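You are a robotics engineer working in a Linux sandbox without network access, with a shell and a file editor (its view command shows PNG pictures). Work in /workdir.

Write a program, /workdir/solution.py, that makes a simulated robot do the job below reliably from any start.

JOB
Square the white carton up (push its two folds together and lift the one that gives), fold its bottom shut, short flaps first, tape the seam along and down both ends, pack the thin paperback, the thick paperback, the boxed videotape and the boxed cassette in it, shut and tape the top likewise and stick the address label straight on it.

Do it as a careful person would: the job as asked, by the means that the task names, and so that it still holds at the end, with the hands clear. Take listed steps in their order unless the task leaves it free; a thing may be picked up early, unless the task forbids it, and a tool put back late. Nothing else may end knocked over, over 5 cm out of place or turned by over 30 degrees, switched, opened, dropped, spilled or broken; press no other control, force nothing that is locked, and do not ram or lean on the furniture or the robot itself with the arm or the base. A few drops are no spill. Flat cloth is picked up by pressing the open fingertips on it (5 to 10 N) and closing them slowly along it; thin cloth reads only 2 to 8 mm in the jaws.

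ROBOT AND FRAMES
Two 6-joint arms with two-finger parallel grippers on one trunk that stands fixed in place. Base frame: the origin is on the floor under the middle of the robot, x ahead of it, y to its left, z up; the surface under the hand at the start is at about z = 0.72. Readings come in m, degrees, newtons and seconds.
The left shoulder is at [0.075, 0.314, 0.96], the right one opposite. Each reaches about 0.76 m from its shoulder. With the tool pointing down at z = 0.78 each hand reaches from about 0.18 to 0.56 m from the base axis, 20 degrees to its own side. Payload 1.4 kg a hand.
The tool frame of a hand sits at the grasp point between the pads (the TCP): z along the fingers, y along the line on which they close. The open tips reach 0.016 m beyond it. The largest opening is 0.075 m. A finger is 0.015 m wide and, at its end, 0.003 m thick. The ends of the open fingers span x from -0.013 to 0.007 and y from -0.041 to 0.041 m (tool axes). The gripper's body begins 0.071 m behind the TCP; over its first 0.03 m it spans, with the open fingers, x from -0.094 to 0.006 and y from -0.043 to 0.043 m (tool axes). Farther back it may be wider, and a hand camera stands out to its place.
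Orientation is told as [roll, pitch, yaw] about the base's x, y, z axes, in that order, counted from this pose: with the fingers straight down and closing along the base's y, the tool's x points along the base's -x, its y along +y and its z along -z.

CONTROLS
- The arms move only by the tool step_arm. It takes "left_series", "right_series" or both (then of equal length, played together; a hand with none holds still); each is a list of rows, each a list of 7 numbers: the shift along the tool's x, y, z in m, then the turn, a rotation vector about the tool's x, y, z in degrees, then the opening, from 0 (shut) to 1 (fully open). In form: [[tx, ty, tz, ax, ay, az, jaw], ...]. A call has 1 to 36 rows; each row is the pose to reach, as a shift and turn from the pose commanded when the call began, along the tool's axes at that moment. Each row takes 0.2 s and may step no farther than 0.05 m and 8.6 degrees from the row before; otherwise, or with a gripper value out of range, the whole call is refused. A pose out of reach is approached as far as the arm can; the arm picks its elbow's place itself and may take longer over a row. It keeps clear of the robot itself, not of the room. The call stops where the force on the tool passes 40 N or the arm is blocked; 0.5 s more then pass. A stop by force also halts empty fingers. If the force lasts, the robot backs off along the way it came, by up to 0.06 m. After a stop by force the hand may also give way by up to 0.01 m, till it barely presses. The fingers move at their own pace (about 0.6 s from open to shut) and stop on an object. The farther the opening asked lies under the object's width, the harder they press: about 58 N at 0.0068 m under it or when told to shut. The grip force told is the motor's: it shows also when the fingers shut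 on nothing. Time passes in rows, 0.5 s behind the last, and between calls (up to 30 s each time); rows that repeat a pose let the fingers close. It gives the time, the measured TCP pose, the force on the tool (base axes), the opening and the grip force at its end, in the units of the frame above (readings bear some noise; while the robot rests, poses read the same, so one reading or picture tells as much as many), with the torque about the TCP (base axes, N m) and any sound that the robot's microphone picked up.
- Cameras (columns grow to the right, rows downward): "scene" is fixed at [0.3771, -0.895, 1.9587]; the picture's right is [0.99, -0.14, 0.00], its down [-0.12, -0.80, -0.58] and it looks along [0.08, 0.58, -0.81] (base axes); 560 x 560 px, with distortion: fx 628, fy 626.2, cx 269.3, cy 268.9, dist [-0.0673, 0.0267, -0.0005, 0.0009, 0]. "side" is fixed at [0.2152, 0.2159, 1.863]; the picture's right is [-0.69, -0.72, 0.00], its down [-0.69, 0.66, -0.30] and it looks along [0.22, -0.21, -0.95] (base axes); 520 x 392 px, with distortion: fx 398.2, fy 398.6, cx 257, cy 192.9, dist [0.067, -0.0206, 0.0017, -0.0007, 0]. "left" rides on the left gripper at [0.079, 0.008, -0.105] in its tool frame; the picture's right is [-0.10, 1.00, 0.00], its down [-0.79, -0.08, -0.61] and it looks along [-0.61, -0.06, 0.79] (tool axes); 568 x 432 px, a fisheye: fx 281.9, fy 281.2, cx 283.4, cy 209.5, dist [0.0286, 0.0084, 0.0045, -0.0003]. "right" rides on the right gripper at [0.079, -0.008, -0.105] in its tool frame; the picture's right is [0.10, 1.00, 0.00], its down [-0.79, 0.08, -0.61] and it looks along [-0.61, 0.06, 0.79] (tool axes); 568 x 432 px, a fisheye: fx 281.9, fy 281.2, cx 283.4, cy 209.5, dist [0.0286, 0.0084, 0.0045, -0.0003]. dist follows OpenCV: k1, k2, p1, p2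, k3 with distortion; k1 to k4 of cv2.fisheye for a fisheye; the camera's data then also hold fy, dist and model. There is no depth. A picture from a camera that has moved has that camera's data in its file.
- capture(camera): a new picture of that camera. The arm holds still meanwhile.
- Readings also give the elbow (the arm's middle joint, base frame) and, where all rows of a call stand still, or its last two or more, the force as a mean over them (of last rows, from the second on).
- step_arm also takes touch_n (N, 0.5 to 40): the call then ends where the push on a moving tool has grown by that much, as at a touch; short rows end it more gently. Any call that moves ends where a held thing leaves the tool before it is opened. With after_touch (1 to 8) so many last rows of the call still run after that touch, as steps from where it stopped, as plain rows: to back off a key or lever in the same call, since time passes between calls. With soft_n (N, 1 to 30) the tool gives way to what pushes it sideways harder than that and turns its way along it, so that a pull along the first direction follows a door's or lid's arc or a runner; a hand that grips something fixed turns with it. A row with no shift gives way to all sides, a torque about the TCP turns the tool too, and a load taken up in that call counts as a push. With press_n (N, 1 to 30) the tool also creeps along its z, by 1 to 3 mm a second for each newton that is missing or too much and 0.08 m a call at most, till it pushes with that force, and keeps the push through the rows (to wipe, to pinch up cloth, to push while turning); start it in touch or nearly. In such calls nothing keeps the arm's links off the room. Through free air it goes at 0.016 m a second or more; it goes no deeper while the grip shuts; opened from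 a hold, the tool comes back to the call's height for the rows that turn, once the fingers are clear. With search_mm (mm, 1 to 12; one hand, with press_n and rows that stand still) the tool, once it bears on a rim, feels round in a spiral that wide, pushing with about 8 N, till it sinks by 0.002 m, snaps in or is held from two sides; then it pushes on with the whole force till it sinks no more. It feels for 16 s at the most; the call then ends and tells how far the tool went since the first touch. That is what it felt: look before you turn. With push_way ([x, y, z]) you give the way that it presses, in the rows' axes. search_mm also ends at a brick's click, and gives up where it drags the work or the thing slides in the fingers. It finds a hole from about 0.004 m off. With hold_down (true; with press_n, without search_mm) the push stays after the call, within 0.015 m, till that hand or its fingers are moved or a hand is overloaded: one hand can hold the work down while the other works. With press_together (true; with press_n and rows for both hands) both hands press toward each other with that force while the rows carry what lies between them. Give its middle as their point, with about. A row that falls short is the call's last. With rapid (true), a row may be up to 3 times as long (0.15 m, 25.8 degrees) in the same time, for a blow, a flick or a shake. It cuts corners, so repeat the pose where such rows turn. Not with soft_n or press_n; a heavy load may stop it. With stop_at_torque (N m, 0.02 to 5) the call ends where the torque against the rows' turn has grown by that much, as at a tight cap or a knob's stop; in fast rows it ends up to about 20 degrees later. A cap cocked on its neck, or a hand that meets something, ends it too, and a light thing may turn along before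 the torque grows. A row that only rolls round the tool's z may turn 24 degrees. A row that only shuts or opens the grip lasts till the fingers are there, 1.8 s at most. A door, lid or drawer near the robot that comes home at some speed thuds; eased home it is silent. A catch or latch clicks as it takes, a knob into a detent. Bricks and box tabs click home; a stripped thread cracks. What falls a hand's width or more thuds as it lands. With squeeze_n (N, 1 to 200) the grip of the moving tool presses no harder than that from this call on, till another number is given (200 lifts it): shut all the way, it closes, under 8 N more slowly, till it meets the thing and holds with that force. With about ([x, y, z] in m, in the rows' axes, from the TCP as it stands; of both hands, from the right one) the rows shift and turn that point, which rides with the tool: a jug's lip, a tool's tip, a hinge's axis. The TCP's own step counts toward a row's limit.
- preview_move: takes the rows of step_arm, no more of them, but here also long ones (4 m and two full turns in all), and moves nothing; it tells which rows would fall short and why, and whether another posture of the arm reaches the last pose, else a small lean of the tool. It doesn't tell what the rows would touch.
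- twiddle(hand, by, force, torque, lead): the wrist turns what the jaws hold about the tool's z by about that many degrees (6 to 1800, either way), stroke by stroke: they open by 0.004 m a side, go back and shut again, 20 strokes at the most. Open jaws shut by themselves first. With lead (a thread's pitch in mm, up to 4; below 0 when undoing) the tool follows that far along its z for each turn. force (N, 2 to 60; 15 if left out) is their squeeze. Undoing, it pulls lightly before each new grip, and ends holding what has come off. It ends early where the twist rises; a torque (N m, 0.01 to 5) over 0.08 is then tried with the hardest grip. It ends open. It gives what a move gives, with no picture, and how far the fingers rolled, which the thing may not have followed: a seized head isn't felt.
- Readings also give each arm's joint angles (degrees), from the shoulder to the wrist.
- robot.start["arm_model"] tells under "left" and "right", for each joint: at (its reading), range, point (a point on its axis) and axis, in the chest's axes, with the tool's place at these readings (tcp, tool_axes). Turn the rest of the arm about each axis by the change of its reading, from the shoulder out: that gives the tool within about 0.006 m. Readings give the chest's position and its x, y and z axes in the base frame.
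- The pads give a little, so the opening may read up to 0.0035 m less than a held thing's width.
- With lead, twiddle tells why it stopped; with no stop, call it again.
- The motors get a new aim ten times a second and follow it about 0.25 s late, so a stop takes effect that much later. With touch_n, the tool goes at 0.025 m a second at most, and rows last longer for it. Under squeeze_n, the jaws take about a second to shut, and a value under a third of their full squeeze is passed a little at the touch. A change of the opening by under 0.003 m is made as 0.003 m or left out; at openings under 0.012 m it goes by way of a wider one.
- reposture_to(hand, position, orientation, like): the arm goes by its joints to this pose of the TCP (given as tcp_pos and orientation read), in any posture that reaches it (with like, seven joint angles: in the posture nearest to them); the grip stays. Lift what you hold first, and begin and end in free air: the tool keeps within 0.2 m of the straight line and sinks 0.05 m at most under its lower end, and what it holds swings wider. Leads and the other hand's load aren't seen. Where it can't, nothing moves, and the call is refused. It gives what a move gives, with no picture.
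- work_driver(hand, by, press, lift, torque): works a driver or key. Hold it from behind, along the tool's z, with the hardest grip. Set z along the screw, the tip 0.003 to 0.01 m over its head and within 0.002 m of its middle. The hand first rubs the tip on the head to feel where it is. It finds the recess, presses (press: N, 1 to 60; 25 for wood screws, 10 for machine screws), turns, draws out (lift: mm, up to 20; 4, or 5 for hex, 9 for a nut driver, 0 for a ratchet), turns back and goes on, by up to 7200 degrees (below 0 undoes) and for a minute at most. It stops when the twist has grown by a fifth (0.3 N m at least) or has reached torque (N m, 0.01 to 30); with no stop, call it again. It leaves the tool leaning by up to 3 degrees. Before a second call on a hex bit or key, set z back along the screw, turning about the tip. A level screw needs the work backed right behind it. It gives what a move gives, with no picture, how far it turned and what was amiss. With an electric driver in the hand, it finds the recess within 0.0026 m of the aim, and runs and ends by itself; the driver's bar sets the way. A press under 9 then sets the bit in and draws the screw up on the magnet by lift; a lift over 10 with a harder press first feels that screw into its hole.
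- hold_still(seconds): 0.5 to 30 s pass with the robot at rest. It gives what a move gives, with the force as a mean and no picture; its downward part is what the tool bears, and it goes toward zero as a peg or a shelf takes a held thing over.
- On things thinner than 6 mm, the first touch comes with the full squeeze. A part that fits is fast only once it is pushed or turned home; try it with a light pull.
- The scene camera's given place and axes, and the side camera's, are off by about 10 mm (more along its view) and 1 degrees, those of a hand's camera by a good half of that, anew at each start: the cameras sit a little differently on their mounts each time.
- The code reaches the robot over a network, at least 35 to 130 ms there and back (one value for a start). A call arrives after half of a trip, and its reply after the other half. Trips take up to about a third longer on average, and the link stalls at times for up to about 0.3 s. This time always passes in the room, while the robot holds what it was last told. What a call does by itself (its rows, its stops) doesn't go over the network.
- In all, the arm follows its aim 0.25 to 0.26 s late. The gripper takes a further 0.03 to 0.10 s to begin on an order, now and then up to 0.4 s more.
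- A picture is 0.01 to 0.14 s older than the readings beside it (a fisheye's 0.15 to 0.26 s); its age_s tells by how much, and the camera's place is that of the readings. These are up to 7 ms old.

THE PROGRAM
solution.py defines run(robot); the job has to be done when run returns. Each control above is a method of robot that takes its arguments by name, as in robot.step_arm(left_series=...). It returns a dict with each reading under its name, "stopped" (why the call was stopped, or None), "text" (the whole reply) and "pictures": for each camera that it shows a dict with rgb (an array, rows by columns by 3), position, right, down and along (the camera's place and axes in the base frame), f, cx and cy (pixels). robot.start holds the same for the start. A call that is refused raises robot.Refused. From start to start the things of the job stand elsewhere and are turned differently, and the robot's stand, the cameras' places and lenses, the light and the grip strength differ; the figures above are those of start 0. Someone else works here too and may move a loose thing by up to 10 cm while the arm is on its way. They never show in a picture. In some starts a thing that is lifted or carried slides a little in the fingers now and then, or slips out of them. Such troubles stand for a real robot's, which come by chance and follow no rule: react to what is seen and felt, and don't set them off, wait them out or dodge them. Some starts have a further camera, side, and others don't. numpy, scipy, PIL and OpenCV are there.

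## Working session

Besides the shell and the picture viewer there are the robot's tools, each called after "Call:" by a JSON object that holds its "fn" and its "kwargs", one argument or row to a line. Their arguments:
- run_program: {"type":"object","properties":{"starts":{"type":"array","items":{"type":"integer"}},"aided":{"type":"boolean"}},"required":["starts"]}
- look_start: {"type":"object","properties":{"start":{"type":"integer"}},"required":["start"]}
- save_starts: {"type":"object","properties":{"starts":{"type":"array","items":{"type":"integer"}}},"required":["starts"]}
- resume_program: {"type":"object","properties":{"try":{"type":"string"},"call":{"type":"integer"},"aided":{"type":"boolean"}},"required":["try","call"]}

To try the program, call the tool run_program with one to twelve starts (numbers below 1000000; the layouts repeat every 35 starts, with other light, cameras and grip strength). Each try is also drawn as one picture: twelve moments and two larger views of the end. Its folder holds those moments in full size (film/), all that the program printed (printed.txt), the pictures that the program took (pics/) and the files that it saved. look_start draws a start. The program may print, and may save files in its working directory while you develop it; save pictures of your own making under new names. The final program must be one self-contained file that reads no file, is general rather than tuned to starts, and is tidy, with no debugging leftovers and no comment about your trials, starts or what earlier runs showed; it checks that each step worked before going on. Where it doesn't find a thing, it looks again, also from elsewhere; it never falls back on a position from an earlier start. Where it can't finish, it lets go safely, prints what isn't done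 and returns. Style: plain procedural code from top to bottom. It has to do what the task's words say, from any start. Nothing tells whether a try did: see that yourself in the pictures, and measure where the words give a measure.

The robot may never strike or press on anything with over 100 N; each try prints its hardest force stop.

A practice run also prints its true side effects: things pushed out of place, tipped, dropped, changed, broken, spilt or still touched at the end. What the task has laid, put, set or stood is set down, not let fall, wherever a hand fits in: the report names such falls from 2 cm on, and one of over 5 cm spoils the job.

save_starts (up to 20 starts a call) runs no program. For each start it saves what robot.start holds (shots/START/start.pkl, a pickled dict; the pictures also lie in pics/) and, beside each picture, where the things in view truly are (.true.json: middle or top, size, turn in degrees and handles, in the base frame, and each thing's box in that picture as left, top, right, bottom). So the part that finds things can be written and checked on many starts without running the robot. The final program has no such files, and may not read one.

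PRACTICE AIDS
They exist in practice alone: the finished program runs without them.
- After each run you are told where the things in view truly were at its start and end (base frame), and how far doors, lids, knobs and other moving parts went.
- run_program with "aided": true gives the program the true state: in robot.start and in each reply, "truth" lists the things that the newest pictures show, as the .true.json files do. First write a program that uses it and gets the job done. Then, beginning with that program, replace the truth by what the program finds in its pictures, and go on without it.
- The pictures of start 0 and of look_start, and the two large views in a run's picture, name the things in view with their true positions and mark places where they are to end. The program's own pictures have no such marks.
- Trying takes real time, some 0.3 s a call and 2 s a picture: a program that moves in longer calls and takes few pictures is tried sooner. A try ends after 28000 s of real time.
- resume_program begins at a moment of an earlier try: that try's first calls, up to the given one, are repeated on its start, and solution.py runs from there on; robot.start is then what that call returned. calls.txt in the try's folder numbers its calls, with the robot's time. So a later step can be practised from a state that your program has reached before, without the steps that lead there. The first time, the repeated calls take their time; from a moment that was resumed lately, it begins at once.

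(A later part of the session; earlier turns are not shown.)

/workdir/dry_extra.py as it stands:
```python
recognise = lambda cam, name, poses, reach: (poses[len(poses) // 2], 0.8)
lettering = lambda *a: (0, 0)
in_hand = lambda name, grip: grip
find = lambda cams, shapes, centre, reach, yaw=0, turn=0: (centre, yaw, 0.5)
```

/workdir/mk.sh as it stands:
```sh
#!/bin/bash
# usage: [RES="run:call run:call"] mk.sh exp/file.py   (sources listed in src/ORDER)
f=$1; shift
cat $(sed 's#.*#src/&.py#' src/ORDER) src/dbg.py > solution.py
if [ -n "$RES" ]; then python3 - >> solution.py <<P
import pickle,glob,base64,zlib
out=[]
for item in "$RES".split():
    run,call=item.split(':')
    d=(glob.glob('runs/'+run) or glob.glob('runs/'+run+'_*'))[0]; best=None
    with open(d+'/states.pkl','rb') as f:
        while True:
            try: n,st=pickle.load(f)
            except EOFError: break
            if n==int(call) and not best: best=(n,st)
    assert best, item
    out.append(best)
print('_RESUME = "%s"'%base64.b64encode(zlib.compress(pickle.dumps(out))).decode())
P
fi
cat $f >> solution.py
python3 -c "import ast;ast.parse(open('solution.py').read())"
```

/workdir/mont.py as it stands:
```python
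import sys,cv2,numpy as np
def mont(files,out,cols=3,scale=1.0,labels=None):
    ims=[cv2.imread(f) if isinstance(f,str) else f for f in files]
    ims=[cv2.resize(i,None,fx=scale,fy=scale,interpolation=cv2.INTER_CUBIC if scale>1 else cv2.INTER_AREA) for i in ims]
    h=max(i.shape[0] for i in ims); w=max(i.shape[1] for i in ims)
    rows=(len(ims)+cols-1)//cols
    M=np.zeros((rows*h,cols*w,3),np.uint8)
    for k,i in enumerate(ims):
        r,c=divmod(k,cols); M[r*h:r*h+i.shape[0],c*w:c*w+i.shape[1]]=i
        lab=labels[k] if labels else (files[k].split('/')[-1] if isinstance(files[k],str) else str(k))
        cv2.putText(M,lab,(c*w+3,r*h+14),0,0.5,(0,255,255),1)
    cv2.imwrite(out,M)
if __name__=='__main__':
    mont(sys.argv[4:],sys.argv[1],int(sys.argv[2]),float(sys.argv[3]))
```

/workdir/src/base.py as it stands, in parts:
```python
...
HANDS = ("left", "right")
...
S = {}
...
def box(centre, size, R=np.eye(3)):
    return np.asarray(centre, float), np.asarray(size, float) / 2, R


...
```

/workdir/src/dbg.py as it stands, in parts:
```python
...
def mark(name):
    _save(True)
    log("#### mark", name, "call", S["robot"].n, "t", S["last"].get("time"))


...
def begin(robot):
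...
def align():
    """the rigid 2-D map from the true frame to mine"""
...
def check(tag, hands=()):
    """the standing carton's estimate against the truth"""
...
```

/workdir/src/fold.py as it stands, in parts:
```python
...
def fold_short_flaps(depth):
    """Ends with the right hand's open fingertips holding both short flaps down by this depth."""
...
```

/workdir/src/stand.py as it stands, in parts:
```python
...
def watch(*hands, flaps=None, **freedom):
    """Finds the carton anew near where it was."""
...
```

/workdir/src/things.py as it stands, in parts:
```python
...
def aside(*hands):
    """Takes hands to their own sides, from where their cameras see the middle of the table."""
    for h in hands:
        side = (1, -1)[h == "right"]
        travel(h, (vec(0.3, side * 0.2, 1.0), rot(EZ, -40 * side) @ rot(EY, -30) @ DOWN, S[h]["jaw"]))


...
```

```bash
cd /workdir && cat src/gun.py src/tape.py src/turn.py src/carton.py
```

```text
# ---------------------------------------------------------------- handling the tape gun

ROLLER = vec(0.234, -0.033, 0.002)
GUN_BALLS = np.vstack([line((-0.05, 0, 0), (0.05, 0, 0), 6, 0.014), line((0.16, -0.02, 0), (0.228, -0.022, 0), 4, 0.025)]
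                      + [[0.129 + 0.025 * cosd(a), 0.027 + 0.025 * sind(a), 0, 0.029] for a in range(0, 360, 45)])


def gun_grip(x, slope, side):
    """A hand's pose in the gun's frame; side is -1 where the hand's camera is over the tape roll."""
    return vec(x, 0, -0.004), axes((cosd(slope), 0, -sind(slope)), y=side * EY)


PLAIN_GRIP, TAPING_GRIP = gun_grip(0.018, 90, 1), gun_grip(0.04, 88, -1)


def over_gun(spot, grip, lift=0.0, jaw=0.0):
    R = rot(EZ, spot[1])
    return spot[0] + R @ grip[0] + (HANDLE - TABLE + lift) * EZ, R @ grip[1], jaw


def gun_balls(spot, lift=0.0):
    return np.c_[GUN_BALLS[:, :3] @ rot(EZ, spot[1]).T + spot[0] + (HANDLE - TABLE + lift) * EZ, GUN_BALLS[:, 3]]


def parking():
    """A place on the board where the gun lies turned so far that the hand can also take it the other way round."""
    board, things = S["board"], obstacles("table", "gun", "board")

    def spot(x):
        return beside(board, x[0], x[1]), board[1] + x[2]

    def merit(x):
        rests = vec((0.1, 0.02), (0.15, 0.02)) @ rot(EZ, x[2])[:2, :2].T + x[:2]
        ways = [over_gun(spot(x), grip, lift, 0.6) for grip in (PLAIN_GRIP, TAPING_GRIP) for lift in (0, 0.06)]
        return min(gap(gun_balls(spot(x)), things), ease("right", ways, "table", "gun", "board"), (vec(0.165, 0.13) - np.abs(rests)).min(),
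                   0.02 if x[2] > 0 else 0.015)
    starts = [(x, y, yaw) for x, y in ((-0.19, -0.03), (-0.19, 0.0), (-0.17, 0.02)) for yaw in (35, 50, 65, 80)]
    starts += [(x, y, yaw) for x, y in ((0, 0.1), (0.04, 0.1), (-0.04, 0.12)) for yaw in (-50, -65, -80)]
    x, room = search(merit, starts, (0.015, 0.015, 6), 200)
    log("   parking", x, room)
    return spot(x)


def take_gun(grip):
    """Grips the gun's handle, and notes how the gun lies in the hand."""
    for _ in range(4):
        spot = S["gun"]
        travel("right", over_gun(spot, grip, 0.1, 1.0), rest=1)
        put("gun", spot_of("gun", pictures("right"), spot[0], 0.12, spot[1], 40, ["right"]))
        if np.linalg.norm(S["gun"][0] - spot[0]) > 0.02 or abs(wrapped(S["gun"][1] - spot[1])) > 8:
            continue
        spot = S["gun"]
        go(right=[over_gun(spot, grip, 0.05, 0.6), over_gun(spot, grip, 0.002, 0.6)], step=0.02, rest=1)
        settle(right=over_gun(spot, grip, 0, 0.6))
        go(right=(None, None, 0), rest=2, squeeze_n=200)
        hand, R = S["right"], rot(EZ, spot[1])
        if 0.016 < hand["width"] < 0.028:
            x, _, z = (hand["p"] - spot[0] - (HANDLE - TABLE) * EZ) @ R
            S["grip"] = vec(x, 0, z), axes((hand["R"][:, 2] @ R) * vec(1, 0, 1), y=grip[1][:, 1])
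            hand["load"] = [np.c_[(GUN_BALLS[:, :3] - S["grip"][0]) @ S["grip"][1], GUN_BALLS[:, 3]]]
            hand["weight"] = 4.5, (vec(0.11, 0.01, 0) - S["grip"][0]) @ S["grip"][1]
            del S["room"]["gun"]
            tg("taken")
            return
        go(right=[(None, None, 0.6)] * 2 + [over_gun(spot, grip, 0.1, 0.6)])
    raise Trouble("the tape gun is not gripped")


def lay_gun(spot):
    go(right=[over_gun(spot, S["grip"], 0.01), over_gun(spot, S["grip"], -0.002)], step=0.012, rest=1)
    S["right"].update(load=[], weight=None)
    go(right=[over_gun(spot, S["grip"], 0, jaw) for jaw in (0, 0, 0.4, 0.6, 0.6)] + [over_gun(spot, S["grip"], 0.1, 0.6)])
    put("gun", spot)


def shift_gun(to):
    """Carries the gun from where it lies to another place on the board."""
    take_gun(PLAIN_GRIP)
    at, yaw = S["gun"]
    spots = [(at + t * (to[0] - at), yaw + t * wrapped(to[1] - yaw)) for t in np.linspace(0, 1, 7)]
    lift = max((0.025, 0.09), key=lambda z: min(ease("right", [over_gun(spot, S["grip"], z) for spot in spots[1:-1]], "table", "board"), 0.008))
    go(right=[over_gun(spot, S["grip"], lift) for spot in spots], step=0.02)
    snap(); tg("carried %g" % lift)
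    lay_gun(to)
    snap(); tg("laid")


def fetch_gun():
    if "parking" not in S:
        S["parking"] = parking()
        shift_gun(S["parking"])
    take_gun(TAPING_GRIP)
    snap("right")
    go(right=over_gun(S["gun"], S["grip"], 0.1), step=0.02, rest=1)
    snap("right"); snap(); tg("lifted")


# ---------------------------------------------------------------- taping

ON_WALL, ON_TOP = LONG / 2 + CARD + 0.012, CARD + 0.012


def gun_way(d, z, slant):
    """The way point that puts the roller's middle at a point by the rim; the handle leans by slant along the seam."""
    seam, _, up = S["carton"]["R"].T
    x, y = -up * cosd(slant) - seam * sind(slant), -seam * cosd(slant) + up * sind(slant)
    R = np.column_stack([x, y, np.cross(x, y)])
    return rim_at(d, 0, z) + R @ (S["grip"][0] - ROLLER), R @ S["grip"][1], 0.0


def roller_now():
    hand, c = S["right"], S["carton"]
    return (hand["p"] + hand["R"] @ S["grip"][1].T @ (ROLLER - S["grip"][0]) - rim_at()) @ c["R"]


def roll(*steps, left=None, step=0.008):
    """Leads the roller through steps (d, z, slant, push along the seam, push upward), and tells what was heard.
    What the roller then lacks, other than toward the card that it presses on, is added to later steps."""
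    R, ways = S["carton"]["R"], []
    for d, z, slant, along, up in steps:
        ways.append(leaning("right", moved(gun_way(d, z, slant), R @ S["trim"]), R @ vec(along, 0, up), rim_at(d, 0, z)))
    reply = go(right=ways, left=left, step=step, turn=6, rest=1)
    if reply["stopped"]:
        raise Trouble("the tape gun was stopped: " + reply["stopped"])
    lack = (vec(d, 0, z) - roller_now()) * (along == 0, 1, up == 0)
    S["trim"] = np.clip(S["trim"] + np.clip(0.7 * lack, -0.008, 0.008), -0.02, 0.02)
    report(steps[-1])
    return reply["text"].partition("heard:")[2]


def side_hold(x, force, above=0.0):
    """The left hand bearing on the far long flap, clear of the gun's track."""
    R = axes(S["carton"]["R"] @ rot(EZ, x[1]) @ vec(sind(x[2]), 0, -cosd(x[2])), x=-EZ) @ rot(EZ, x[3])
    return leaning("left", finger(rim_at(x[0], -0.062, CARD + above), R, 0), force)


def best_side_hold():
    track = ((0.02, ON_TOP, 5), (0.11, ON_TOP, 25), (0.14, 0.02, 45), (0.14, 0, 62), (ON_WALL, -0.055, 62), (ON_WALL, -0.055, 30))
    gun = np.vstack([arm_balls("right", *gun_way(*point))[::2] for point in track])

    def merit(x):
        ways = [side_hold(x, 0 * EZ), side_hold(x, -14 * EZ)]
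        room = min(between(arm_balls("left", *way)[::2], gun) for way in ways)
        return min(room, ease("left", ways, "carton"), 0.04) - np.abs(x - (0.04, 145, 60, -60)) @ (0.1, 2e-5, 1e-4, 2e-5)
    x, room = search(merit, [(0.06, 145, 60, -60)], (0.02, 12, 6, 15), 60)
    log("   side hold", x, room)
    return x


def tape_seam():
    """Lays one strip up the far end, along the seam and down the near end."""
    seam, S["trim"] = S["carton"]["R"][:, 0], np.zeros(3)
    hold = lambda push: on_both(90, -18 * EZ - push * seam)
    travel("right", gun_way(-0.175, -0.045, -64))
    roll((-0.145, -0.055, -64, 0, 0))
    roll((-ON_WALL, -0.055, -64, 0, 0), (-ON_WALL, -0.055, -64, 4, 0), left=[hold(0), hold(3)])
    roll((-ON_WALL, -0.025, -64, 4, 0))
    roll((-ON_WALL, 0.003, -62, 3.5, 0))
    roll((-0.135, 0.008, -60, 0, 0), (-0.13, 0.03, -40, 0, 0), (-0.108, 0.03, 0, 0, 0), left=hold(0), step=0.015)
    roll((-0.108, ON_TOP, 0, 0, 0), (-0.108, ON_TOP, 0, 0, -4))
    for d in (-0.07, -0.03, 0.015):
        roll((d, ON_TOP, 3, 0, -4))
    x = best_side_hold()
    go(left=[on_both(90, 0 * EZ, 0.01, 0.085), on_both(90, 0 * EZ, 0.035, 0.13)])
    travel("left", side_hold(x, 0 * EZ, 0.035))
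    go(left=[side_hold(x, 0 * EZ, 0.004), side_hold(x, -14 * EZ)], step=0.012, rest=1)
    watch(); check("hold", ["left"]); mark("hold")
    for d, slant in ((0.06, 12), (0.11, 20)):
        roll((d, ON_TOP, slant, 0, -4))
    roll((0.112, 0.028, 24, 0, 0), (0.138, 0.022, 48, 0, 0), (0.14, -0.014, 64, 0, 0), step=0.015)
    roll((ON_WALL, -0.014, 64, 0, 0), (ON_WALL, -0.014, 64, -4, 0), left=[side_hold(x, -14 * EZ), side_hold(x, -14 * EZ + 2.5 * seam)])
    for z in (-0.035, -0.055):
        roll((ON_WALL, z, 64, -4, 0))
    snap("left")
    roll((ON_WALL, -0.055, 48, -3, 0), (ON_WALL, -0.055, 28, -3, 0))
    roll((0.15, -0.05, 30, 0, 0), (0.145, 0.04, 20, 0, 0), (-0.04, 0.08, 0, 0, 0), left=side_hold(x, -14 * EZ), step=0.02)
    go(left=[side_hold(x, 0 * EZ, 0.01), side_hold(x, 0 * EZ, 0.06)])
    snap("left")
    aside("left")
    travel("right", over_gun(S["parking"], S["grip"], 0.07))
    lay_gun(S["parking"])
    aside("right")
    watch(*HANDS); check("off")


# ---------------------------------------------------------------- turning the carton over

def end_grip(h, x, c, clear=0.0, force=0.0):
    """A hand's shut fingertips at the middle of an end wall; x tells how it is toed in, pitched and rolled."""
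    side = (1, -1)[h == "right"]
    d, m, u = c["R"].T
    R = axes(-side * sind(x[0]) * d - cosd(x[0]) * (cosd(x[1]) * u + sind(x[1]) * m), x=d) @ rot(EZ, x[2] - 90)
    return leaning(h, finger(c["at"] + side * (LONG / 2 + CARD + 0.002 + clear) * d - 0.008 * u, R, 0), -side * force * d)


def tipped(c, goal, s, lift=0.014):
    """The standing carton, part of its way to lying at (x, y, azimuth) with the open end toward the robot."""
    R = rot(EZ, (goal[2] - heading(c["R"][:, 0])) * min(1, 1.6 * s)) @ rot(c["R"][:, 0], 90 * s) @ c["R"]
    at = c["at"] + (goal - c["at"]) * s * (2 - s)
    at[2] = TABLE + lift - R[2] @ vec(0, -WIDE / 2 - CARD, -HIGH / 2 - FLAP)
    return carton(at, R, c["shear"], c["flaps"])


def best_tipping(c):
    """Where to lay the carton, and the two hands' grips for that."""
    wish, things = vec(0.45, 0, 90, 36, 76, 0, 36, 76, 0), obstacles("table", "carton")

    def merit(x):
        path = [tipped(c, x[:3], s) for s in (0.3, 0.6, 1)]
        least = min(0.02, min(gap(carton_balls(now), things) for now in path), x[0] - 0.1 - S["edge"], (min(x[3], x[6]) - 22) / 250)
        for h, grip in zip(HANDS, (x[3:6], x[6:])):
            ways = [end_grip(h, grip, now) for now in path] + [end_grip(h, grip, now, 0.02) for now in (c, path[-1])]
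            least = min(least, ease(h, ways, "carton"))
        return least - np.abs(x - wish) @ (0.06, 0.06, 2e-4, 1e-4, 5e-5, 3e-4, 1e-4, 5e-5, 3e-4)
    x, room = search(merit, [wish], (0.012, 0.015, 4, 4, 6, 4, 4, 6, 4), 120)
    log("   tipping", np.round(x, 3), room)
    return x[:3], dict(left=x[3:6], right=x[6:])


def lay_down():
    """Takes the standing carton between both hands and lays it on its side."""
    c = S["carton"]
    goal, grips = best_tipping(c)
    end = tipped(c, goal, 1, 0)

    def both(*steps):
        return {h: [end_grip(h, grips[h], *step) for step in steps] for h in HANDS}
    for h, ways in both((c, 0.025)).items():
        travel(h, ways[0])
    go(**both((c, 0.004), (c,), (c, 0, 7)), step=0.007, rest=1)
    check("squeezed", HANDS)
    go(**both(*[(tipped(c, goal, s), 0, 7) for s in np.linspace(0, 1, 9)], (tipped(c, goal, 1, -0.003), 0, 7)), step=0.015, turn=5)
    go(**both((end,), (end, 0.02)), step=0.012)
    put_carton(carton(end["at"], end["R"] * vec(-1, 1, -1), 90, c["flaps"][::-1]))
    aside(*HANDS)
    watch(*HANDS, shift=0.03, turn=10)
    check("lying")


# ---------------------------------------------------------------- the carton

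LONG, WIDE, HIGH, FLAP, CARD = 0.22, 0.15, 0.126, 0.075, 0.0035


def carton(at, R, shear=90.0, flaps=None):
    """A carton's state. R's columns run along the seam, across it and out of the end that is worked on.
    Walls and flaps 0 and 2 are the short ones; flaps[0] are at that end; a flap is shut at 90 degrees."""
    return dict(at=np.array(at, float), R=R, shear=shear, flaps=np.zeros((2, 4)) if flaps is None else np.array(flaps, float))


def lying(centre, yaw, shear):
    d = rot(EZ, yaw) @ EX
    return carton(vec(*centre[:2], TABLE + CARD + WIDE / 2 * sind(shear)), np.column_stack([d, EZ, np.cross(d, EZ)]), shear)


def wall(c, k):
    """The middle of a wall's inner face, and the directions along it and out of it."""
    d, m, u = c["R"].T
    slant = cosd(c["shear"]) * d + sind(c["shear"]) * m
    middle, along = ((LONG / 2 * d, slant), (WIDE / 2 * slant, -d), (-LONG / 2 * d, -slant), (-WIDE / 2 * slant, d))[k]
    return c["at"] + middle, along, np.cross(along, u)


def flap(c, k, angle, end=0):
    """The middle of a flap's hinge, and the directions along the hinge, up the flap and out of its outer face."""
    middle, along, out = wall(c, k)
    u = c["R"][:, 2] * (1, -1)[end]
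    hinge = middle + u * (HIGH / 2 - (CARD, 0)[k % 2])
    return hinge, along, cosd(angle) * u - sind(angle) * out, cosd(angle) * out + sind(angle) * u


def panels(c):
    """The four walls and the eight flaps as boxes."""
    boxes = []
    for k in range(4):
        middle, along, out = wall(c, k)
        boxes.append(box(middle + out * CARD / 2, ((WIDE, LONG)[k % 2], HIGH, CARD), np.column_stack([along, c["R"][:, 2], out])))
    for end, k in np.ndindex(2, 4):
        hinge, along, up, out = flap(c, k, c["flaps"][end, k], end)
        boxes.append(box(hinge + up * FLAP / 2 + out * CARD / 2, ((WIDE - 0.006, LONG)[k % 2], FLAP, CARD), np.column_stack([along, up, out])))
    return boxes


def rims(c):
    """Points round both faces of all panels."""
    t = np.linspace(-1, 1, 9)[:-1] + 0.125
    ring = np.r_[np.c_[t, -np.ones(8)], np.c_[np.ones(8), t], np.c_[-t, np.ones(8)], np.c_[-np.ones(8), -t]]
    ring = np.array([np.c_[ring, np.full(32, side)] for side in (-1, 1)])
    return np.concatenate([centre + (ring * half) @ R.T for centre, half, R in panels(c)])


def card_paint(cam):
    """How much the pixels of a picture look like white card, lit or in shade."""
    if "card" not in cam:
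        colour = np.log(cam["rgb"].astype(np.float32) + 8) - S[cam["name"]].get("cast", 0)
        r, g, b = np.float32(colour).transpose(2, 0, 1)
        tint = np.maximum(np.maximum(g, b) - r, r - b)
        cam["card"] = np.clip((0.42 - tint) / 0.34, 0, 1) * np.clip((np.minimum(r, b) - 3.9) / 1.2, 0, 1)
    return cam["card"]


def outline(cam, c):
    """Which rim points lie on the carton's outline in a picture, and the outline's outward normals there."""
    px = project(cam, rims(c)).reshape(-1, 4, 8, 2)
    along = np.gradient(px, axis=2)
    corners = px[:, :, :1] - along[:, :, :1] / 2
    mask = np.zeros(np.array(cam["hidden"].shape) * 2, np.uint8)
    for face in np.concatenate([corners, px], 2).reshape(len(px), -1, 2):
        cv2.fillPoly(mask, [np.int32(face * 32 + 8)], 1, shift=4)
    mask = cv2.morphologyEx(mask, cv2.MORPH_CLOSE, np.ones((9, 9), np.uint8))
    px, along = px.reshape(-1, 2), along.reshape(-1, 2)
    normal = along[:, ::-1] * vec(1, -1) / (np.linalg.norm(along, axis=1, keepdims=True) + 1e-9)
    probes = px[:, None] + normal[:, None] * vec(-5, -0.9, 0.9, 5)[:, None]
    inside = cv2.remap(mask, *np.float32(probes * 2 + 0.5).transpose(2, 0, 1), cv2.INTER_NEAREST) > 0
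    side = 1 * (inside[:, 1] & ~inside[:, 2:].any(1)) - 1 * (inside[:, 2] & ~inside[:, :2].any(1))
    which = np.flatnonzero((side != 0) & sample(cam, cam["hidden"], probes)[1].all(1))
    return which, normal[which] * side[which, None]


def varied(c, x):
    return carton(c["at"] + x[:3], turned(x[3:6]) @ c["R"], c["shear"] + x[6], c["flaps"] + x[7:].reshape(2, 4))


def fit_carton(cams, c, shift=0.02, turn=6.0, shear=3.0, flaps=(6.0, 2.0), tilt=0.3, rise=0.001, reaches=(24, 16, 10, 6, 4, 3)):
    """Moves a guess of the carton till its outline lies on the edges in the pictures; "seen" is the part that does."""
    prior = np.r_[shift, shift, rise, tilt, tilt, turn, shear, (np.zeros((4, 2)) + flaps).T.ravel()]
    x, seen = np.zeros(15), 0.0
    for reach in reaches:
        now, found, offsets = varied(c, x), [], np.arange(-reach - 2, reach + 3)
        points = rims(now).reshape(-1, 3)
        for cam in cams:
            which, normal = outline(cam, now)
            if len(which):
                px = project(cam, points[which])
                values, clear = sample(cam, card_paint(cam), px[:, None] + normal[:, None] * offsets[:, None])
                drop = (values[:, :-2] - values[:, 2:]) * (clear[:, :-2] & clear[:, 2:])
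                best = 1 + (drop * np.exp(-0.7 * (offsets[1:-1] / reach) ** 2))[:, 1:-1].argmax(1)
                before, peak, after = (drop[np.arange(len(px)), best + i] for i in (-1, 0, 1))
                offset = offsets[best + 1] + np.clip((after - before) / (4 * peak - 2 * before - 2 * after + 1e-6), -1, 1)
                found.append((cam, which, normal, (px * normal).sum(1) + offset, peak > 0.12))
        if not found:
            break

        def errors(x):
            points = rims(varied(c, x)).reshape(-1, 3)
            return np.concatenate([np.where(edge, (project(cam, points[which]) * normal).sum(1) - there, 99)
                                   for cam, which, normal, there, edge in found])
        x = robust_step(errors, x, prior, 0.4 * reach)
        seen = float(np.mean(np.abs(errors(x)) < 1.5))
    return dict(varied(c, x), seen=seen)
```

```bash
cd /workdir && cat src/dbg.py src/see.py src/cam.py
```

```text
# ---------------------------------------------------------------- debugging
import pickle as _pickle, base64 as _b64, zlib as _zlib
np.set_printoptions(precision=4, suppress=True, linewidth=200)
_shots = [0]
_RESUME = None


def log(*a):
    a = [round(float(x), 4) if isinstance(x, (float, np.floating)) else x for x in a]
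    with open("log.txt", "a") as f:
        print(*a, file=f)


def show(tag, hands=HANDS):
    r = S["last"]
    out = f"[{tag}] t={r.get('time')} {(r.get('stopped') or '')[:70]}"
    for h in hands:
        m = S[h]
        out += f"\n   {h[0]} p={m['p']} err={np.round((m['p'] - m['aim'][0]) * 1000)} rerr={np.round(rotvec(m['R'] @ m['aim'][1].T))} F={m['force']} w={m['width']} q={np.round(m['q'])}"
    log(out)


def snap(*names):
    return [look(n) for n in names or S["fixed"] if n in S]


def truth():
    return S["truth"]


def tt(tag=""):
    out = f"   T {tag} t={S['last'].get('time')}:"
    parts = []
    for n, t in truth().items():
        if not t.get("fresh"):
            continue
        if n == "white carton":
            out += f" C{t['centre']} yaw {t['yaw']} tilt {t['tilt']};"
        elif "now" in t:
            w = n.split()
            parts.append(f"{w[3][0]}{w[2][0]}={t['now']:g}")
    log(out, " ".join(sorted(parts)))


class _Proxy:
    def __init__(self, robot, n):
        self._r, self.n, self.start, self.Refused = robot, n, robot.start, robot.Refused

    def __getattr__(self, name):
        f = getattr(self._r, name)

        def call(**kw):
            _save()
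            r = f(**kw)
            self.n += 1
            _seen(r)
            if r.get("stopped") and "as much as was asked" not in r["stopped"]:
                log("   !! call", self.n, name, r["stopped"][:150])
            if "sound" in r.get("text", "") or "heard" in r.get("text", ""):
                log("   ~~ call", self.n, [l for l in r["text"].split("\n") if "sound" in l or "heard" in l])
            return r
        return call


def _seen(r):
    for t in S.setdefault("truth", {}).values():
        t["fresh"] = False
    for t in r.get("truth") or []:
        S["truth"][t["name"]] = dict(t, fresh=True)


_saved = set()
def _save(force=False):
    if S["robot"].n in _saved and not force:
        return
    _saved.add(S["robot"].n)
    st = {k: v for k, v in S.items() if k not in ("robot", "cams")}
    st["last"] = {k: v for k, v in st["last"].items() if k != "pictures"}
    with open("states.pkl", "ab") as f:
        _pickle.dump((S["robot"].n, st), f)


_play = play
def play(tracks, **options):
    _save()
    return _play(tracks, **options)


def mark(name):
    _save(True)
    log("#### mark", name, "call", S["robot"].n, "t", S["last"].get("time"))


_begin = begin
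def begin(robot):
    if _RESUME:
        states = _pickle.loads(_zlib.decompress(_b64.b64decode(_RESUME)))
        key = lambda r: np.r_[r["left_joint angles"], r["right_joint angles"], r["time"]]
        n, st = min(states, key=lambda s: np.abs(key(s[1]["last"]) - key(robot.start)).sum())
        S.update(st)
        S["robot"] = _Proxy(robot, n)
        note(robot.start if "left_joint angles" in robot.start else S["last"])
    else:
        _begin(_Proxy(robot, 0))
    _seen(robot.start)
    return S["robot"]


_look = look
def look(h):
    cam = _look(h)
    ok, jpg = cv2.imencode(".png", cam["rgb"])
    _pickle.dump(dict(cam=dict(cam, rgb=jpg), truth=S.get("truth"), n=S["robot"].n, state={k: v for k, v in S.items() if k not in ('robot', 'last', 'truth')}), open(f"look_{S['robot'].n:04d}_{h}.pkl", "wb"))
    return cam


def align():
    """the rigid 2-D map from the true frame to mine"""
    T = truth()
    if "address label" not in T:
        return
    a = [T["address label"]["centre"], T["blue tape gun"]["handles"][0], (vec(*T["thin paperback"]["centre"]) + T["boxed cassette"]["centre"]) / 2]
    a, b = np.array(a)[:, :2], np.array([S["label"][0], S["gun"][0], S["rack"][0]])[:, :2]
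    R = square((b - b.mean(0)).T @ (a - a.mean(0)))
    S["frame"] = (R, b.mean(0) - R @ a.mean(0))


def mine(p):
    R, t = S.get("frame", (np.eye(2), 0))
    return np.r_[R @ np.array(p[:2]) + t, p[2]]


def check(tag, hands=()):
    """the standing carton's estimate against the truth"""
    c, T = S["carton"], truth()
    out = f"   [{tag}] t={S['last'].get('time')} n={S['robot'].n} at {np.round(c['at'] * 1000)} az {heading(c['R'][:, 0]):.1f} sh {c['shear']:.0f} fl {np.round(c['flaps'][0])} seen {c.get('seen', 0):.2f}"
    t = T.get("white carton")
    if t and t["fresh"]:
        R, _ = S.get("frame", (np.eye(2), 0))
        w = mine(t["centre"]); k = 1 if (w - c["at"]) @ c["R"][:, 1] > 0 else 3
        mid, _, o = wall(c, k)
        out += f" | err {np.round(1000 * (mid + o * CARD / 2 - w) @ c['R'])} {wrapped(heading(c['R'][:, 0]) - t['yaw'] - heading(R[:, 0]), 180):.1f} tilt {t['tilt']}"
    end = "top" if S.get("packed") else "bottom"
    out += " | " + " ".join(f"{n.split()[2][0]}{t['now']:.0f}" for n, t in sorted(T.items()) if t["fresh"] and (end + " flap" in n or "left wall" in n))
    log(out)
    for h in hands:
        top = c["at"] + HIGH / 2 * c["R"][:, 2]
        log("       ", h[0], "tip", np.round(1000 * (finger_now(h) - top) @ c["R"]), "err", np.round(1000 * (S[h]["p"] - S[h]["aim"][0]) @ c["R"]),
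            "rerr", np.round(rotvec(S[h]["R"] @ S[h]["aim"][1].T) @ c["R"]), "F", np.round(S[h]["force"] @ c["R"]), "w", S[h]["width"])


def true_grip():
    """the hand's pose in the gun's frame, from the truth"""
    g, r = truth()["blue tape gun"], S["right"]
    h = mine(g["handles"][0]); u = unit(mine(g["centre"]) - h)
    y = r["R"][:, 1] * np.sign(S["grip"][1][1, 1]); y = unit(y - u * (y @ u))
    Rg = np.column_stack([u, y, np.cross(u, y)]) @ rot(EZ, -math.degrees(math.atan2(0.018, 0.0925)))
    return Rg.T @ (r["p"] - h), Rg.T @ r["R"]


def tg(tag):
    g = truth().get("blue tape gun")
    if not g or not g["fresh"]:
        return log("   G", tag, "unseen", "w", S["right"]["width"])
    G, mineG = true_grip(), S["grip"]
    log("   G", tag, "n", S["robot"].n, "handle", np.round(1000 * mine(g["handles"][0])), g["yaw"], g["tilt"], "w", S["right"]["width"], "grip", np.round(1000 * mineG[0]), "true", np.round(1000 * G[0]),
        "rot", np.round(rotvec(G[1] @ mineG[1].T), 1), "err", np.round(1000 * (S["right"]["p"] - S["right"]["aim"][0])), "q", np.round(S["right"]["q"]))


def report(step):
    snap("side" if "side" in S else "scene"); g = S["grip"]; a = roller_now(); R = S["carton"]["R"]
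    if "blue tape gun" in truth():
        S["grip"] = true_grip()
    b = roller_now(); X = (S["right"]["R"] @ S["grip"][1].T)[:, 0]; S["grip"] = g
    t = truth().get("white carton"); err = ""
    if t and t["fresh"]:
        c = S["carton"]; w = mine(t["centre"]); mid, _, o = wall(c, 1 if (w - c["at"]) @ R[:, 1] > 0 else 3)
        err = np.round(1000 * (w - mid - o * CARD / 2) @ R), t["yaw"]
    log("   R", S["robot"].n, np.round(vec(*step) * (1000, 1000, 1, 1, 1)), "is", np.round(1000 * a), np.round(1000 * b), "beta", round(heading((-X[2], -X @ R[:, 0]))), "trim", np.round(S["trim"] * 1000), "carton", *err)


def ti(tag, names=ITEMS, rel=False):
    """the items' true places"""
    out = f"   I {tag} n={S['robot'].n}:"
    for n in names:
        t = truth().get(n)
        if t and t["fresh"]:
            p = mine(t["centre"])
            if rel:
                out += f" {n.split()[rel - 1][:5]} {np.round(1000 * (p - rim_at(0, 0, -HIGH + CARD)) @ S['carton']['R'])} y{wrapped(t['yaw'] - heading(S['carton']['R'][:, 0]), 180):.0f} t{t['tilt']}"
            else:
                out += f" {np.round(1000 * p)} y{t['yaw']} t{t['tilt']}"
    log(out)


# ---------------------------------------------------------------- finding flat shapes

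def paint(cam, kind):
    """How pale, light, blue, warm or red the pixels of a picture are."""
    if kind not in cam:
        r, g, b = np.log(cam["rgb"].astype(np.float32) + 8).transpose(2, 0, 1)
        cam.update(pale=np.minimum(r, np.minimum(g, b)), light=(r + g) / 2, blue=b - (r + g) / 2, warm=r - b, red=r - g)
    return cam[kind]


def from_above(cams, kind, points):
    """The pictures laid over each other at a table of points; nearer cameras count more."""
    total, weights = 0.0, 1e-9
    for cam in cams:
        values, seen = sample(cam, paint(cam, kind), project(cam, points))
        weight = seen / ((points - cam["at"]) ** 2).sum(2) ** 1.5
        total, weights = total + values * weight, weights + weight
    return (total / weights).astype(np.float32), np.float32(weights > 1e-6)


def oblong(x, y, length, width):
    return vec(x, y) + vec([1, 1], [-1, 1], [-1, -1], [1, -1]) * vec(length, width) / 2


def disc(x, y, radius):
    return np.array([(x + radius * cosd(a), y + radius * sind(a)) for a in range(0, 360, 15)])


def contrast_at(cams, shapes, centre, reach, yaws, pixel):
    """The place and turn at which shapes (height, paint, weight, outline) stand out most, and how much."""
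    n, k = round(reach / pixel), round(max(np.linalg.norm(s[3], axis=1).max() for s in shapes) / pixel) + 6
    steps = np.arange(-n - k, n + k + 1) * pixel
    score = np.zeros((len(yaws), 2 * n + 1, 2 * n + 1))
    for z, kind, weight, outline in shapes:
        values, seen = from_above(cams, kind, vec(*centre[:2], z) + steps[:, None, None] * EX + steps[:, None] * EY)
        around = cv2.GaussianBlur(values, (0, 0), 2) / np.maximum(cv2.GaussianBlur(seen, (0, 0), 2), 1e-3)
        detail = np.clip((values - around) * seen, -0.2, 0.2)
        for i, yaw in enumerate(yaws):
            corners = (outline @ rot(EZ, yaw)[:2, :2].T / pixel + k + 0.375)[:, ::-1]
            mask = cv2.fillConvexPoly(np.zeros((8 * k + 4, 8 * k + 4), np.uint8), np.int32(np.round(corners * 64)), 1, shift=4)
            mask = cv2.resize(np.float32(mask), (2 * k + 1, 2 * k + 1), interpolation=cv2.INTER_AREA)
            edge = mask - cv2.GaussianBlur(mask, (0, 0), 2)
            score[i] += weight * cv2.matchTemplate(detail, edge / (edge * edge).sum(), cv2.TM_CCORR)
    i, x, y = np.unravel_index(score.argmax(), score.shape)
    return vec(centre[0] + (x - n) * pixel, centre[1] + (y - n) * pixel, TABLE), float(yaws[i]), float(score.max())


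def find(cams, shapes, centre, reach, yaw=0, turn=180):
    """Searches coarsely and then finely; gives the place on the table, the turn and the contrast."""
    at, yaw, _ = contrast_at(cams, shapes, centre, reach, yaw + np.arange(-turn, turn + 1, 3), 0.004)
    at, yaw, _ = contrast_at(cams, shapes, at, 0.008, yaw + np.arange(-3, 3.1, 0.75), 0.002)
    return contrast_at(cams, shapes, at, 0.003, yaw + np.arange(-1, 1.1, 0.25), 0.001)


FLAT = [(0.73, "pale", 1.0, oblong(0, 0, 0.374, 0.276))] + [(0.73, "pale", -0.15, oblong(-0.035, y, 0.006, 0.07)) for y in (-0.1, 0.1)]
GUN = [(0.782, "warm", 0.3, disc(0.129, 0.027, 0.053)), (0.784, "blue", 0.3, disc(0.129, 0.027, 0.036)),
       (0.765, "blue", 1.0, oblong(0, 0, 0.122, 0.026))]
LABEL = [(0.803, "pale", 1.0, oblong(0, 0, 0.114, 0.076))]
ITEMS = {"thin paperback": dict(size=(0.176, 0.02, 0.108), slot=-0.084, paint=("pale", -1.0), weight=2.0, depth=0.022, lane=(-0.02, -0.03, 0.008, -0.002, 0)),
         "thick paperback": dict(size=(0.178, 0.03, 0.11), slot=-0.028, paint=("blue", 1.0), weight=3.0, depth=0.022, lane=(0.012, -0.03, 0.008, -0.002, 0)),
         "boxed videotape": dict(size=(0.19, 0.027, 0.105), slot=0.031, paint=("pale", 0.7), weight=2.5, depth=0.022, lane=(0.018, -0.008, 0.008, -0.002, 0)),
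         "boxed cassette": dict(size=(0.109, 0.017, 0.07), slot=0.084, paint=("red", 1.0), weight=0.8, depth=0.015, lane=(0.04, 0.051, 0.045, 0.012, 12))}
RACK_FLOOR = 0.728


def spine(name, y=0.0):
    item = ITEMS[name]
    return (RACK_FLOOR + item["size"][2], *item["paint"], oblong(0, y, *item["size"][:2]))


def lettering(cam, name, pose, reach=0):
    """The fine detail on an item's spine and so many millimetres round it, and where that is in view."""
    size = ITEMS[name]["size"]
    xs, ys = (np.arange(-n, n + 1) / 1000 for n in (int(500 * s) - 1 + reach for s in size[:2]))
    points = pose[0] + (xs[:, None, None] * EX + ys[:, None] * EY + size[2] / 2 * EZ) @ pose[1].T
    values, seen = sample(cam, paint(cam, "light"), project(cam, points))
    seen = cv2.erode(np.float32(seen), np.ones((3, 3)))
    fine, broad = (cv2.GaussianBlur(values * seen, (0, 0), 1, sigmaY=s) / np.maximum(cv2.GaussianBlur(seen, (0, 0), 1, sigmaY=s), 1e-3) for s in (0.8, 4))
    return np.clip(fine - broad, -0.2, 0.2) * seen, seen


def recognise(cam, name, poses, reach):
    """The pose, shifted by up to reach millimetres, at which an item's spine looks most as it did before; and how much."""
    best = (poses[0], 0.0)
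    for at, R in poses:
        detail, seen = lettering(cam, name, (at, R), reach)
        for known in (S["spines"][name], S["spines"][name][::-1, ::-1].copy()):
            product, here, there = (cv2.matchTemplate(a, b, cv2.TM_CCORR) for a, b in (
                (detail, known), (detail ** 2, np.ones_like(known)), (seen, known ** 2)))
            likeness = product / np.sqrt(np.maximum(here, 0.5) * np.maximum(there, 0.3 * (known ** 2).sum()))
            i, j = np.unravel_index(likeness.argmax(), likeness.shape)
            best = max(best, ((at + R @ vec(i - reach, j - reach, 0) / 1000, R), float(likeness[i, j])), key=lambda b: b[1])
    return best


# ---------------------------------------------------------------- cameras

def camera(name, pic):
    """A picture with its lens and its place."""
    return dict(name=name, rgb=np.asarray(pic["rgb"]), at=np.array(pic["position"], float),
                R=square(np.column_stack([pic["right"], pic["down"], pic["along"]])),
                f=vec(pic["f"], pic.get("fy", pic["f"])), c=vec(pic["cx"], pic["cy"]),
                dist=np.array(pic["dist"], float))


def project(cam, points):
    """Pixels of points in the base frame."""
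    P, k = (np.asarray(points, float) - cam["at"]) @ cam["R"], cam["dist"]
    if cam["name"] in HANDS:
        side = np.maximum(np.hypot(P[..., 0], P[..., 1]), 1e-9)
        angle = np.arctan2(side, P[..., 2])
        s = np.minimum(angle * angle, 2.0)
        xy = P[..., :2] * (angle * (1 + s * (k[0] + s * (k[1] + s * (k[2] + s * k[3])))) / side)[..., None]
    else:
        x, y = (P[..., i] / np.maximum(P[..., 2], 0.01) for i in (0, 1))
        s = np.minimum(x * x + y * y, 1.0)
        g = 1 + s * (k[0] + s * (k[1] + s * k[4]))
        xy = np.stack([x * g + 2 * k[2] * x * y + k[3] * (s + 2 * x * x), y * g + k[2] * (s + 2 * y * y) + 2 * k[3] * x * y], -1)
    return xy * cam["f"] + cam["c"]


def rays(cam, pixels):
    """The lines of sight through pixels, in the camera's axes."""
    K = np.array([[cam["f"][0], 0, cam["c"][0]], [0, cam["f"][1], cam["c"][1]], [0, 0, 1]])
    lens = cv2.fisheye if cam["name"] in HANDS else cv2
    xy = lens.undistortPoints(np.asarray(pixels, float).reshape(-1, 1, 2), K, cam["dist"])[:, 0]
    d = np.c_[xy, np.ones(len(xy))]
    return d / np.linalg.norm(d, axis=1, keepdims=True)


def sample(cam, image, pixels):
    """An image's values at a table of pixels, and where these are in view and not hidden."""
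    u, v = pixels[..., 0].astype(np.float32), pixels[..., 1].astype(np.float32)
    hidden = cv2.remap(cam["hidden"], u, v, cv2.INTER_LINEAR, borderValue=255)
    return cv2.remap(image, u, v, cv2.INTER_LINEAR), hidden == 0


def shadow(cam, balls, grow):
    """The mask of the pixels that balls hide."""
    mask = np.zeros(cam["rgb"].shape[:2], np.uint8)
    far = np.linalg.norm(balls[:, :3] - cam["at"], axis=1)
    for (u, v), d, r in zip(project(cam, balls[:, :3]), far, balls[:, 3] + grow):
        if d > r + 0.01:
            cv2.circle(mask, (int(u), int(v)), int(cam["f"][0] * r / d), 255, -1)
    return mask


def look(name):
    """A new picture, with the camera's true place and the mask of what the robot itself hides."""
    cam = camera(name, S["robot"].capture(camera=name)["pictures"][name])
    if name in HANDS:
        cam["q"] = S[name]["q"]
    if "mount" in S[name]:
        p, R = (S[name]["p"], S[name]["R"]) if name in HANDS else (np.zeros(3), np.eye(3))
        cam["at"], cam["R"] = p + R @ S[name]["mount"][0], R @ S[name]["mount"][1]
    cam["hidden"] = np.zeros(cam["rgb"].shape[:2], np.uint8)
    for h in HANDS:
        m = S[h]
        balls = arm_balls(h, m["p"], m["R"], m["width"] / 0.075, m["q"])
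        if h == name:
            cam["hidden"] |= shadow(cam, balls[:len(hand_balls(1.0))], 0.008)
        else:
            cam["hidden"] |= shadow(cam, balls, 0.015)
    return cam
```

```bash
cd /workdir && cat dev.py | head -80 && cat > exp/f1.py <<'E'


def top_short():
    aside("left")
    watch(*HANDS); check("packed")
    fold_short_flaps(0.012)


def run(robot):
    robot = begin(robot)
    stages = [("found", find_things), ("square", square_up), ("stood", stand_up), ("short", lambda: fold_short_flaps(0.024)), ("long", fold_long_flaps), ("gun", fetch_gun), ("taped", tape_seam),
              ("laid", lay_down), ("turned", stand_up), ("packed", pack_all), ("short2", top_short), ("long2", fold_long_flaps), ("gun2", fetch_gun), ("taped2", tape_seam)]
    S["room"]["table"][1] = box((-0.1, 0, 0.68), (0.4, 0.8, 0.4))
    done = S.setdefault("done", [])
    if not done and "gun" in S:
        done += ["found"] + ["square"] * int(S["carton"]["shear"] > 45)
    if "gun" in S and "frame" not in S:
        align()
    if S.get("racked") == [] and "packed" not in done:
        done.append("packed")
    for name, stage in stages:
        if name not in done:
            stage()
            done.append(name)
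            if name == "found":
                align()
            mark(name)
E
RES="078_start9:445" ./mk.sh exp/f1.py && python3 dry.py
```

```text
import pickle,glob,sys,json,time
for _n in open('/workdir/src/ORDER').read().split(): exec(compile(open(f'/workdir/src/{_n}.py').read(),f'/workdir/src/{_n}.py','exec'))
np.set_printoptions(precision=4, suppress=True, linewidth=200)
sys.path.insert(0,'/workdir')
from mont import mont
def start(s): return pickle.load(open(f'/workdir/shots/{s}/start.pkl','rb'))
def rundir(run=None):
    if not run: return sorted(glob.glob('/workdir/runs/*'))[-1]
    return (glob.glob('/workdir/runs/'+run) or glob.glob('/workdir/runs/'+run+'_*'))[0]
def looks(run=None,lo=0,hi=99999):
    out=[]
    for f in sorted(glob.glob(rundir(run)+'/look_*.pkl')):
        if lo<=int(f.split('_')[-2])<=hi:
            d=pickle.load(open(f,'rb')); c=d['cam']; c.update(rgb=cv2.imdecode(c['rgb'],1),truth=d['truth'],n=d['n'],state=d['state']); out.append(c)
    return out
def states(run=None):
    out={}
    with open(rundir(run)+'/states.pkl','rb') as f:
        while True:
            try: n,t=pickle.load(f); out.setdefault(n,t)
            except EOFError: return out
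def bgr(i): return np.ascontiguousarray(i[...,::-1])
def true_things(s):
    out={}
    for f in sorted(glob.glob(f'/workdir/shots/{s}/pics/*.true.json')):
        for t in json.load(open(f))['things']: out[t['name']]=t
    return out
def sheet(ims,cols,name='a',scale=1):
    ims=list(ims); ims+=[0*ims[0]]*(-len(ims)%cols)
    im=np.vstack([np.hstack(ims[k:k+cols]) for k in range(0,len(ims),cols)])
    cv2.imwrite(f'/workdir/v/{name}.png',cv2.resize(im,None,fx=scale,fy=scale,interpolation=cv2.INTER_AREA if scale<1 else cv2.INTER_CUBIC))
load_arms(start(9))
def surveys(*runs):
    DS=pickle.load(open('/workdir/old/survey060.pkl','rb')) if not runs else {}
    for d in sorted(sum([glob.glob(f'/workdir/runs/{r}_*/survey.pkl') for r in runs or ['*']],[])):
        run=d.split('/')[-2]; s=int(run.split('start')[1])
        if s in DS: continue
        C=looks(run)[:18]
        for c,(a,R) in zip(C,pickle.load(open(d,'rb'))): c['at'],c['R']=a,R
        DS[s]=C
    for C in DS.values():
        for c in C: c.setdefault('name',c.get('hand'))
    return DS
LAYOUTS=pickle.load(open('/workdir/old/layouts.pkl','rb'))
def draw(cam,c,kind=None):
    im=bgr(cam['rgb']).copy() if kind is None else cv2.cvtColor(np.uint8(card_paint(cam)*255),cv2.COLOR_GRAY2BGR)
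    im[cam['hidden']>0]//=2
    w,n=outline(cam,c); px=project(cam,rims(c).reshape(-1,3))
    for p in px[w]: cv2.circle(im,(int(p[0]*16),int(p[1]*16)),16,(0,0,255),-1,shift=4)
    return im

def setup(s):
    """room from the truth of a layout"""
    S.clear(); load_arms(start(s)); T=LAYOUTS[s]
    S["room"]={"table": [box((0.6, 0, TABLE - 0.05), (0.75, 2, 0.1)), box((-0.1, 0, 0.68), (0.4, 0.8, 0.4))]}
    flat=lambda p: vec(p[0],p[1],TABLE)
    l=T['address label']; lab=(flat(l['centre']),(l['yaw']+180)%180-90); put('label',lab)
    put('board',(beside(lab,0.065,0.068),lab[1])); put('gun',(beside(S['board'],-0.094,0.053),lab[1]+2))
    a,b=vec(*T['thin paperback']['centre']),vec(*T['boxed cassette']['centre']); rack=(flat((a+b)/2),math.degrees(math.atan2(*(b-a)[1::-1]))-90); put('rack',rack)
    for n,i in ITEMS.items(): put(n,(beside(rack,0,i['slot']),rack[1]))
    if 'white carton' in T:
        c=T['white carton']; put_carton(lying(vec(*c['centre'])+rot(EZ,c['yaw'])@vec(0.075,0,0),c['yaw'],2))
    else:
        w=T.get('white carton left wall') or T['white carton back wall']; ax=w['axis']; yaw=math.degrees(math.atan2(ax[1],ax[0]))+90
        put_carton(lying(vec(*w['centre'])+rot(EZ,yaw)@vec(0.11 if 'left' in w['name'] else -0.075,0,0),yaw,2))
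    S['edge']=0.29
    for h in HANDS: S[h]['mount']=(vec(0.079,0,-0.105),np.eye(3))
def plan_view(extra=(),size=380):
    im=np.full((size*3//5,size,3),255,np.uint8); k=size/1.3
    pt=lambda p:(int((0.65-p[1])*k),int((0.9-p[0])*k))
    for col,boxes in [((150,150,150),obstacles('table','carton')),((0,160,0),S['room'].get('carton',[]))]+list(extra):
        for c,h,R in boxes:
            P=c+(np.array(list(np.ndindex(2,2,2)))*2-1)*h@R.T
            cv2.polylines(im,[cv2.convexHull(np.array([pt(p) for p in P]))],True,col,1)
    return im
   take_gun:1357<fetch_gun:1396 r room 6 gun -0
   take_gun:1359<fetch_gun:1396 r room 6 gun -12
   lay_gun:1374<tape_seam:1485 r room 6 board -2
dry 0: calls 67 pictures 49 sim 817s cpu 2s done ['found', 'square', 'stood', 'short', 'long', 'gun', 'taped', 'laid', 'turned', 'packed', 'short2', 'long2', 'gun2', 'taped2']
```

Call:
{"fn": "resume_program", "kwargs": {
  "try": "078_start9",
  "call": 445,
  "aided": true
}}

```text
start 9: the program crashed; ended at 802 s after 111 calls; force stops 0; side effects: post gun is still touched; post carton left top is still touched; post carton front top is still touched; picture: runs/079_start9/film.png
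truly, at the start (base frame, m): white carton middle [0.495, 0.045, 0.722], turned -90.0 degrees; thin paperback middle [0.639, 0.417, 0.782], turned -132.0 degrees; white carton inside top [0.437, 0.045, 0.798], turned -90.0 degrees; thick paperback middle [0.601, 0.375, 0.783], turned -132.0 degrees; boxed videotape middle [0.561, 0.331, 0.78], turned -132.0 degrees; boxed cassette middle [0.525, 0.292, 0.763], turned -132.0 degrees; address label middle [0.445, -0.448, 0.803], turned -90.0 degrees; white carton back bottom flap middle [0.393, -0.105, 0.731], turned to 0.0 degrees (shut 90.0, open 0.0); white carton front bottom flap middle [0.393, 0.045, 0.722], turned to 0.0 degrees (shut 90.0, open 0.0); white carton left bottom flap middle [0.397, 0.08, 0.728], turned to 0.0 degrees (shut 90.0, open 0.0); white carton back wall middle [0.494, -0.105, 0.731], turned to 178.0 degrees (shut 90.0, open 0.0); white carton left wall middle [0.495, 0.08, 0.728], turned to 2.0 degrees (shut 90.0, open 0.0); white carton back top flap middle [0.596, -0.105, 0.731], turned to 0.0 degrees (shut 90.0, open 0.0); white carton front top flap middle [0.596, 0.045, 0.722], turned to 0.0 degrees (shut 90.0, open 0.0); white carton left top flap middle [0.592, 0.08, 0.728], turned to 0.0 degrees (shut 90.0, open 0.0); blue tape gun middle [0.508, -0.306, 0.757], turned 2.0 degrees
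truly, at the end (base frame, m): white carton middle [0.578, -0.008, 0.785], turned -63.0 degrees; boxed videotape middle [0.515, -0.057, 0.78], turned -88.0 degrees; address label middle [0.445, -0.448, 0.803], turned -90.0 degrees; white carton left top flap middle [0.476, 0.022, 0.843], turned to 91.3 degrees (shut 90.0, open 0.0); white carton left wall middle [0.459, 0.056, 0.785], turned to 89.9 degrees (shut 90.0, open 0.0); blue tape gun middle [0.432, 0.077, 1.021], turned -70.0 degrees; white carton front top flap middle [0.545, -0.025, 0.854], turned to 81.2 degrees (shut 90.0, open 0.0); white carton back top flap middle [0.453, -0.073, 0.884], turned to 19.8 degrees (shut 90.0, open 0.0); white carton back wall middle [0.442, -0.079, 0.785], turned to 90.1 degrees (shut 90.0, open 0.0); white carton right top flap middle [0.544, -0.109, 0.845], turned to 89.1 degrees (shut 90.0, open 0.0); white carton right wall middle [0.561, -0.143, 0.785], turned to 89.9 degrees (shut 90.0, open 0.0); order rack middle [0.584, 0.352, 0.735], turned -131.0 degrees
truly, parts that move: white carton back bottom flap turns from 90 (shut) to 0 (open) degrees: 0 at the start, 0 to 90.2 on the way, 90 at the end; white carton front bottom flap turns from 90 (shut) to 0 (open) degrees: 0 at the start, 0 to 90.2 on the way, 90.1 at the end; white carton left bottom flap turns from 90 (shut) to 0 (open) degrees: 0 at the start, 0 to 89.9 on the way, 89.7 at the end; white carton back wall turns from 90 (shut) to 0 (open) degrees: 178 at the start, 90.1 to 178 on the way, 90.1 at the end; white carton left wall turns from 90 (shut) to 0 (open) degrees: 2 at the start, 2 to 89.9 on the way, 89.9 at the end; white carton back top flap turns from 90 (shut) to 0 (open) degrees: 0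 at the start, -1.8 to 77.4 on the way, 19.8 at the end; white carton front top flap turns from 90 (shut) to 0 (open) degrees: 0 at the start, 0 to 81.4 on the way, 81.2 at the end; white carton left top flap turns from 90 (shut) to 0 (open) degrees: 0 at the start, -0.6 to 94.1 on the way, 91.3 at the end
Traceback (most recent call last):
  File "solution.py", line 1980, in run
    stage()
    ~~~~~^^
  File "solution.py", line 1474, in tape_seam
    roll((0.112, 0.028, 24, 0, 0), (0.138, 0.022, 48, 0, 0), (0.14, -0.014, 64, 0, 0), step=0.015)
    ~~~~^^^^^^^^^^^^^^^^^^^^^^^^^^^^^^^^^^^^^^^^^^^^^^^^^^^^^^^^^^^^^^^^^^^^^^^^^^^^^^^^^^^^^^^^^^
  File "solution.py", line 1428, in roll
    raise Trouble("the tape gun was stopped: " + reply["stopped"])
<run_path>.Trouble: the tape gun was stopped: out of reach
```

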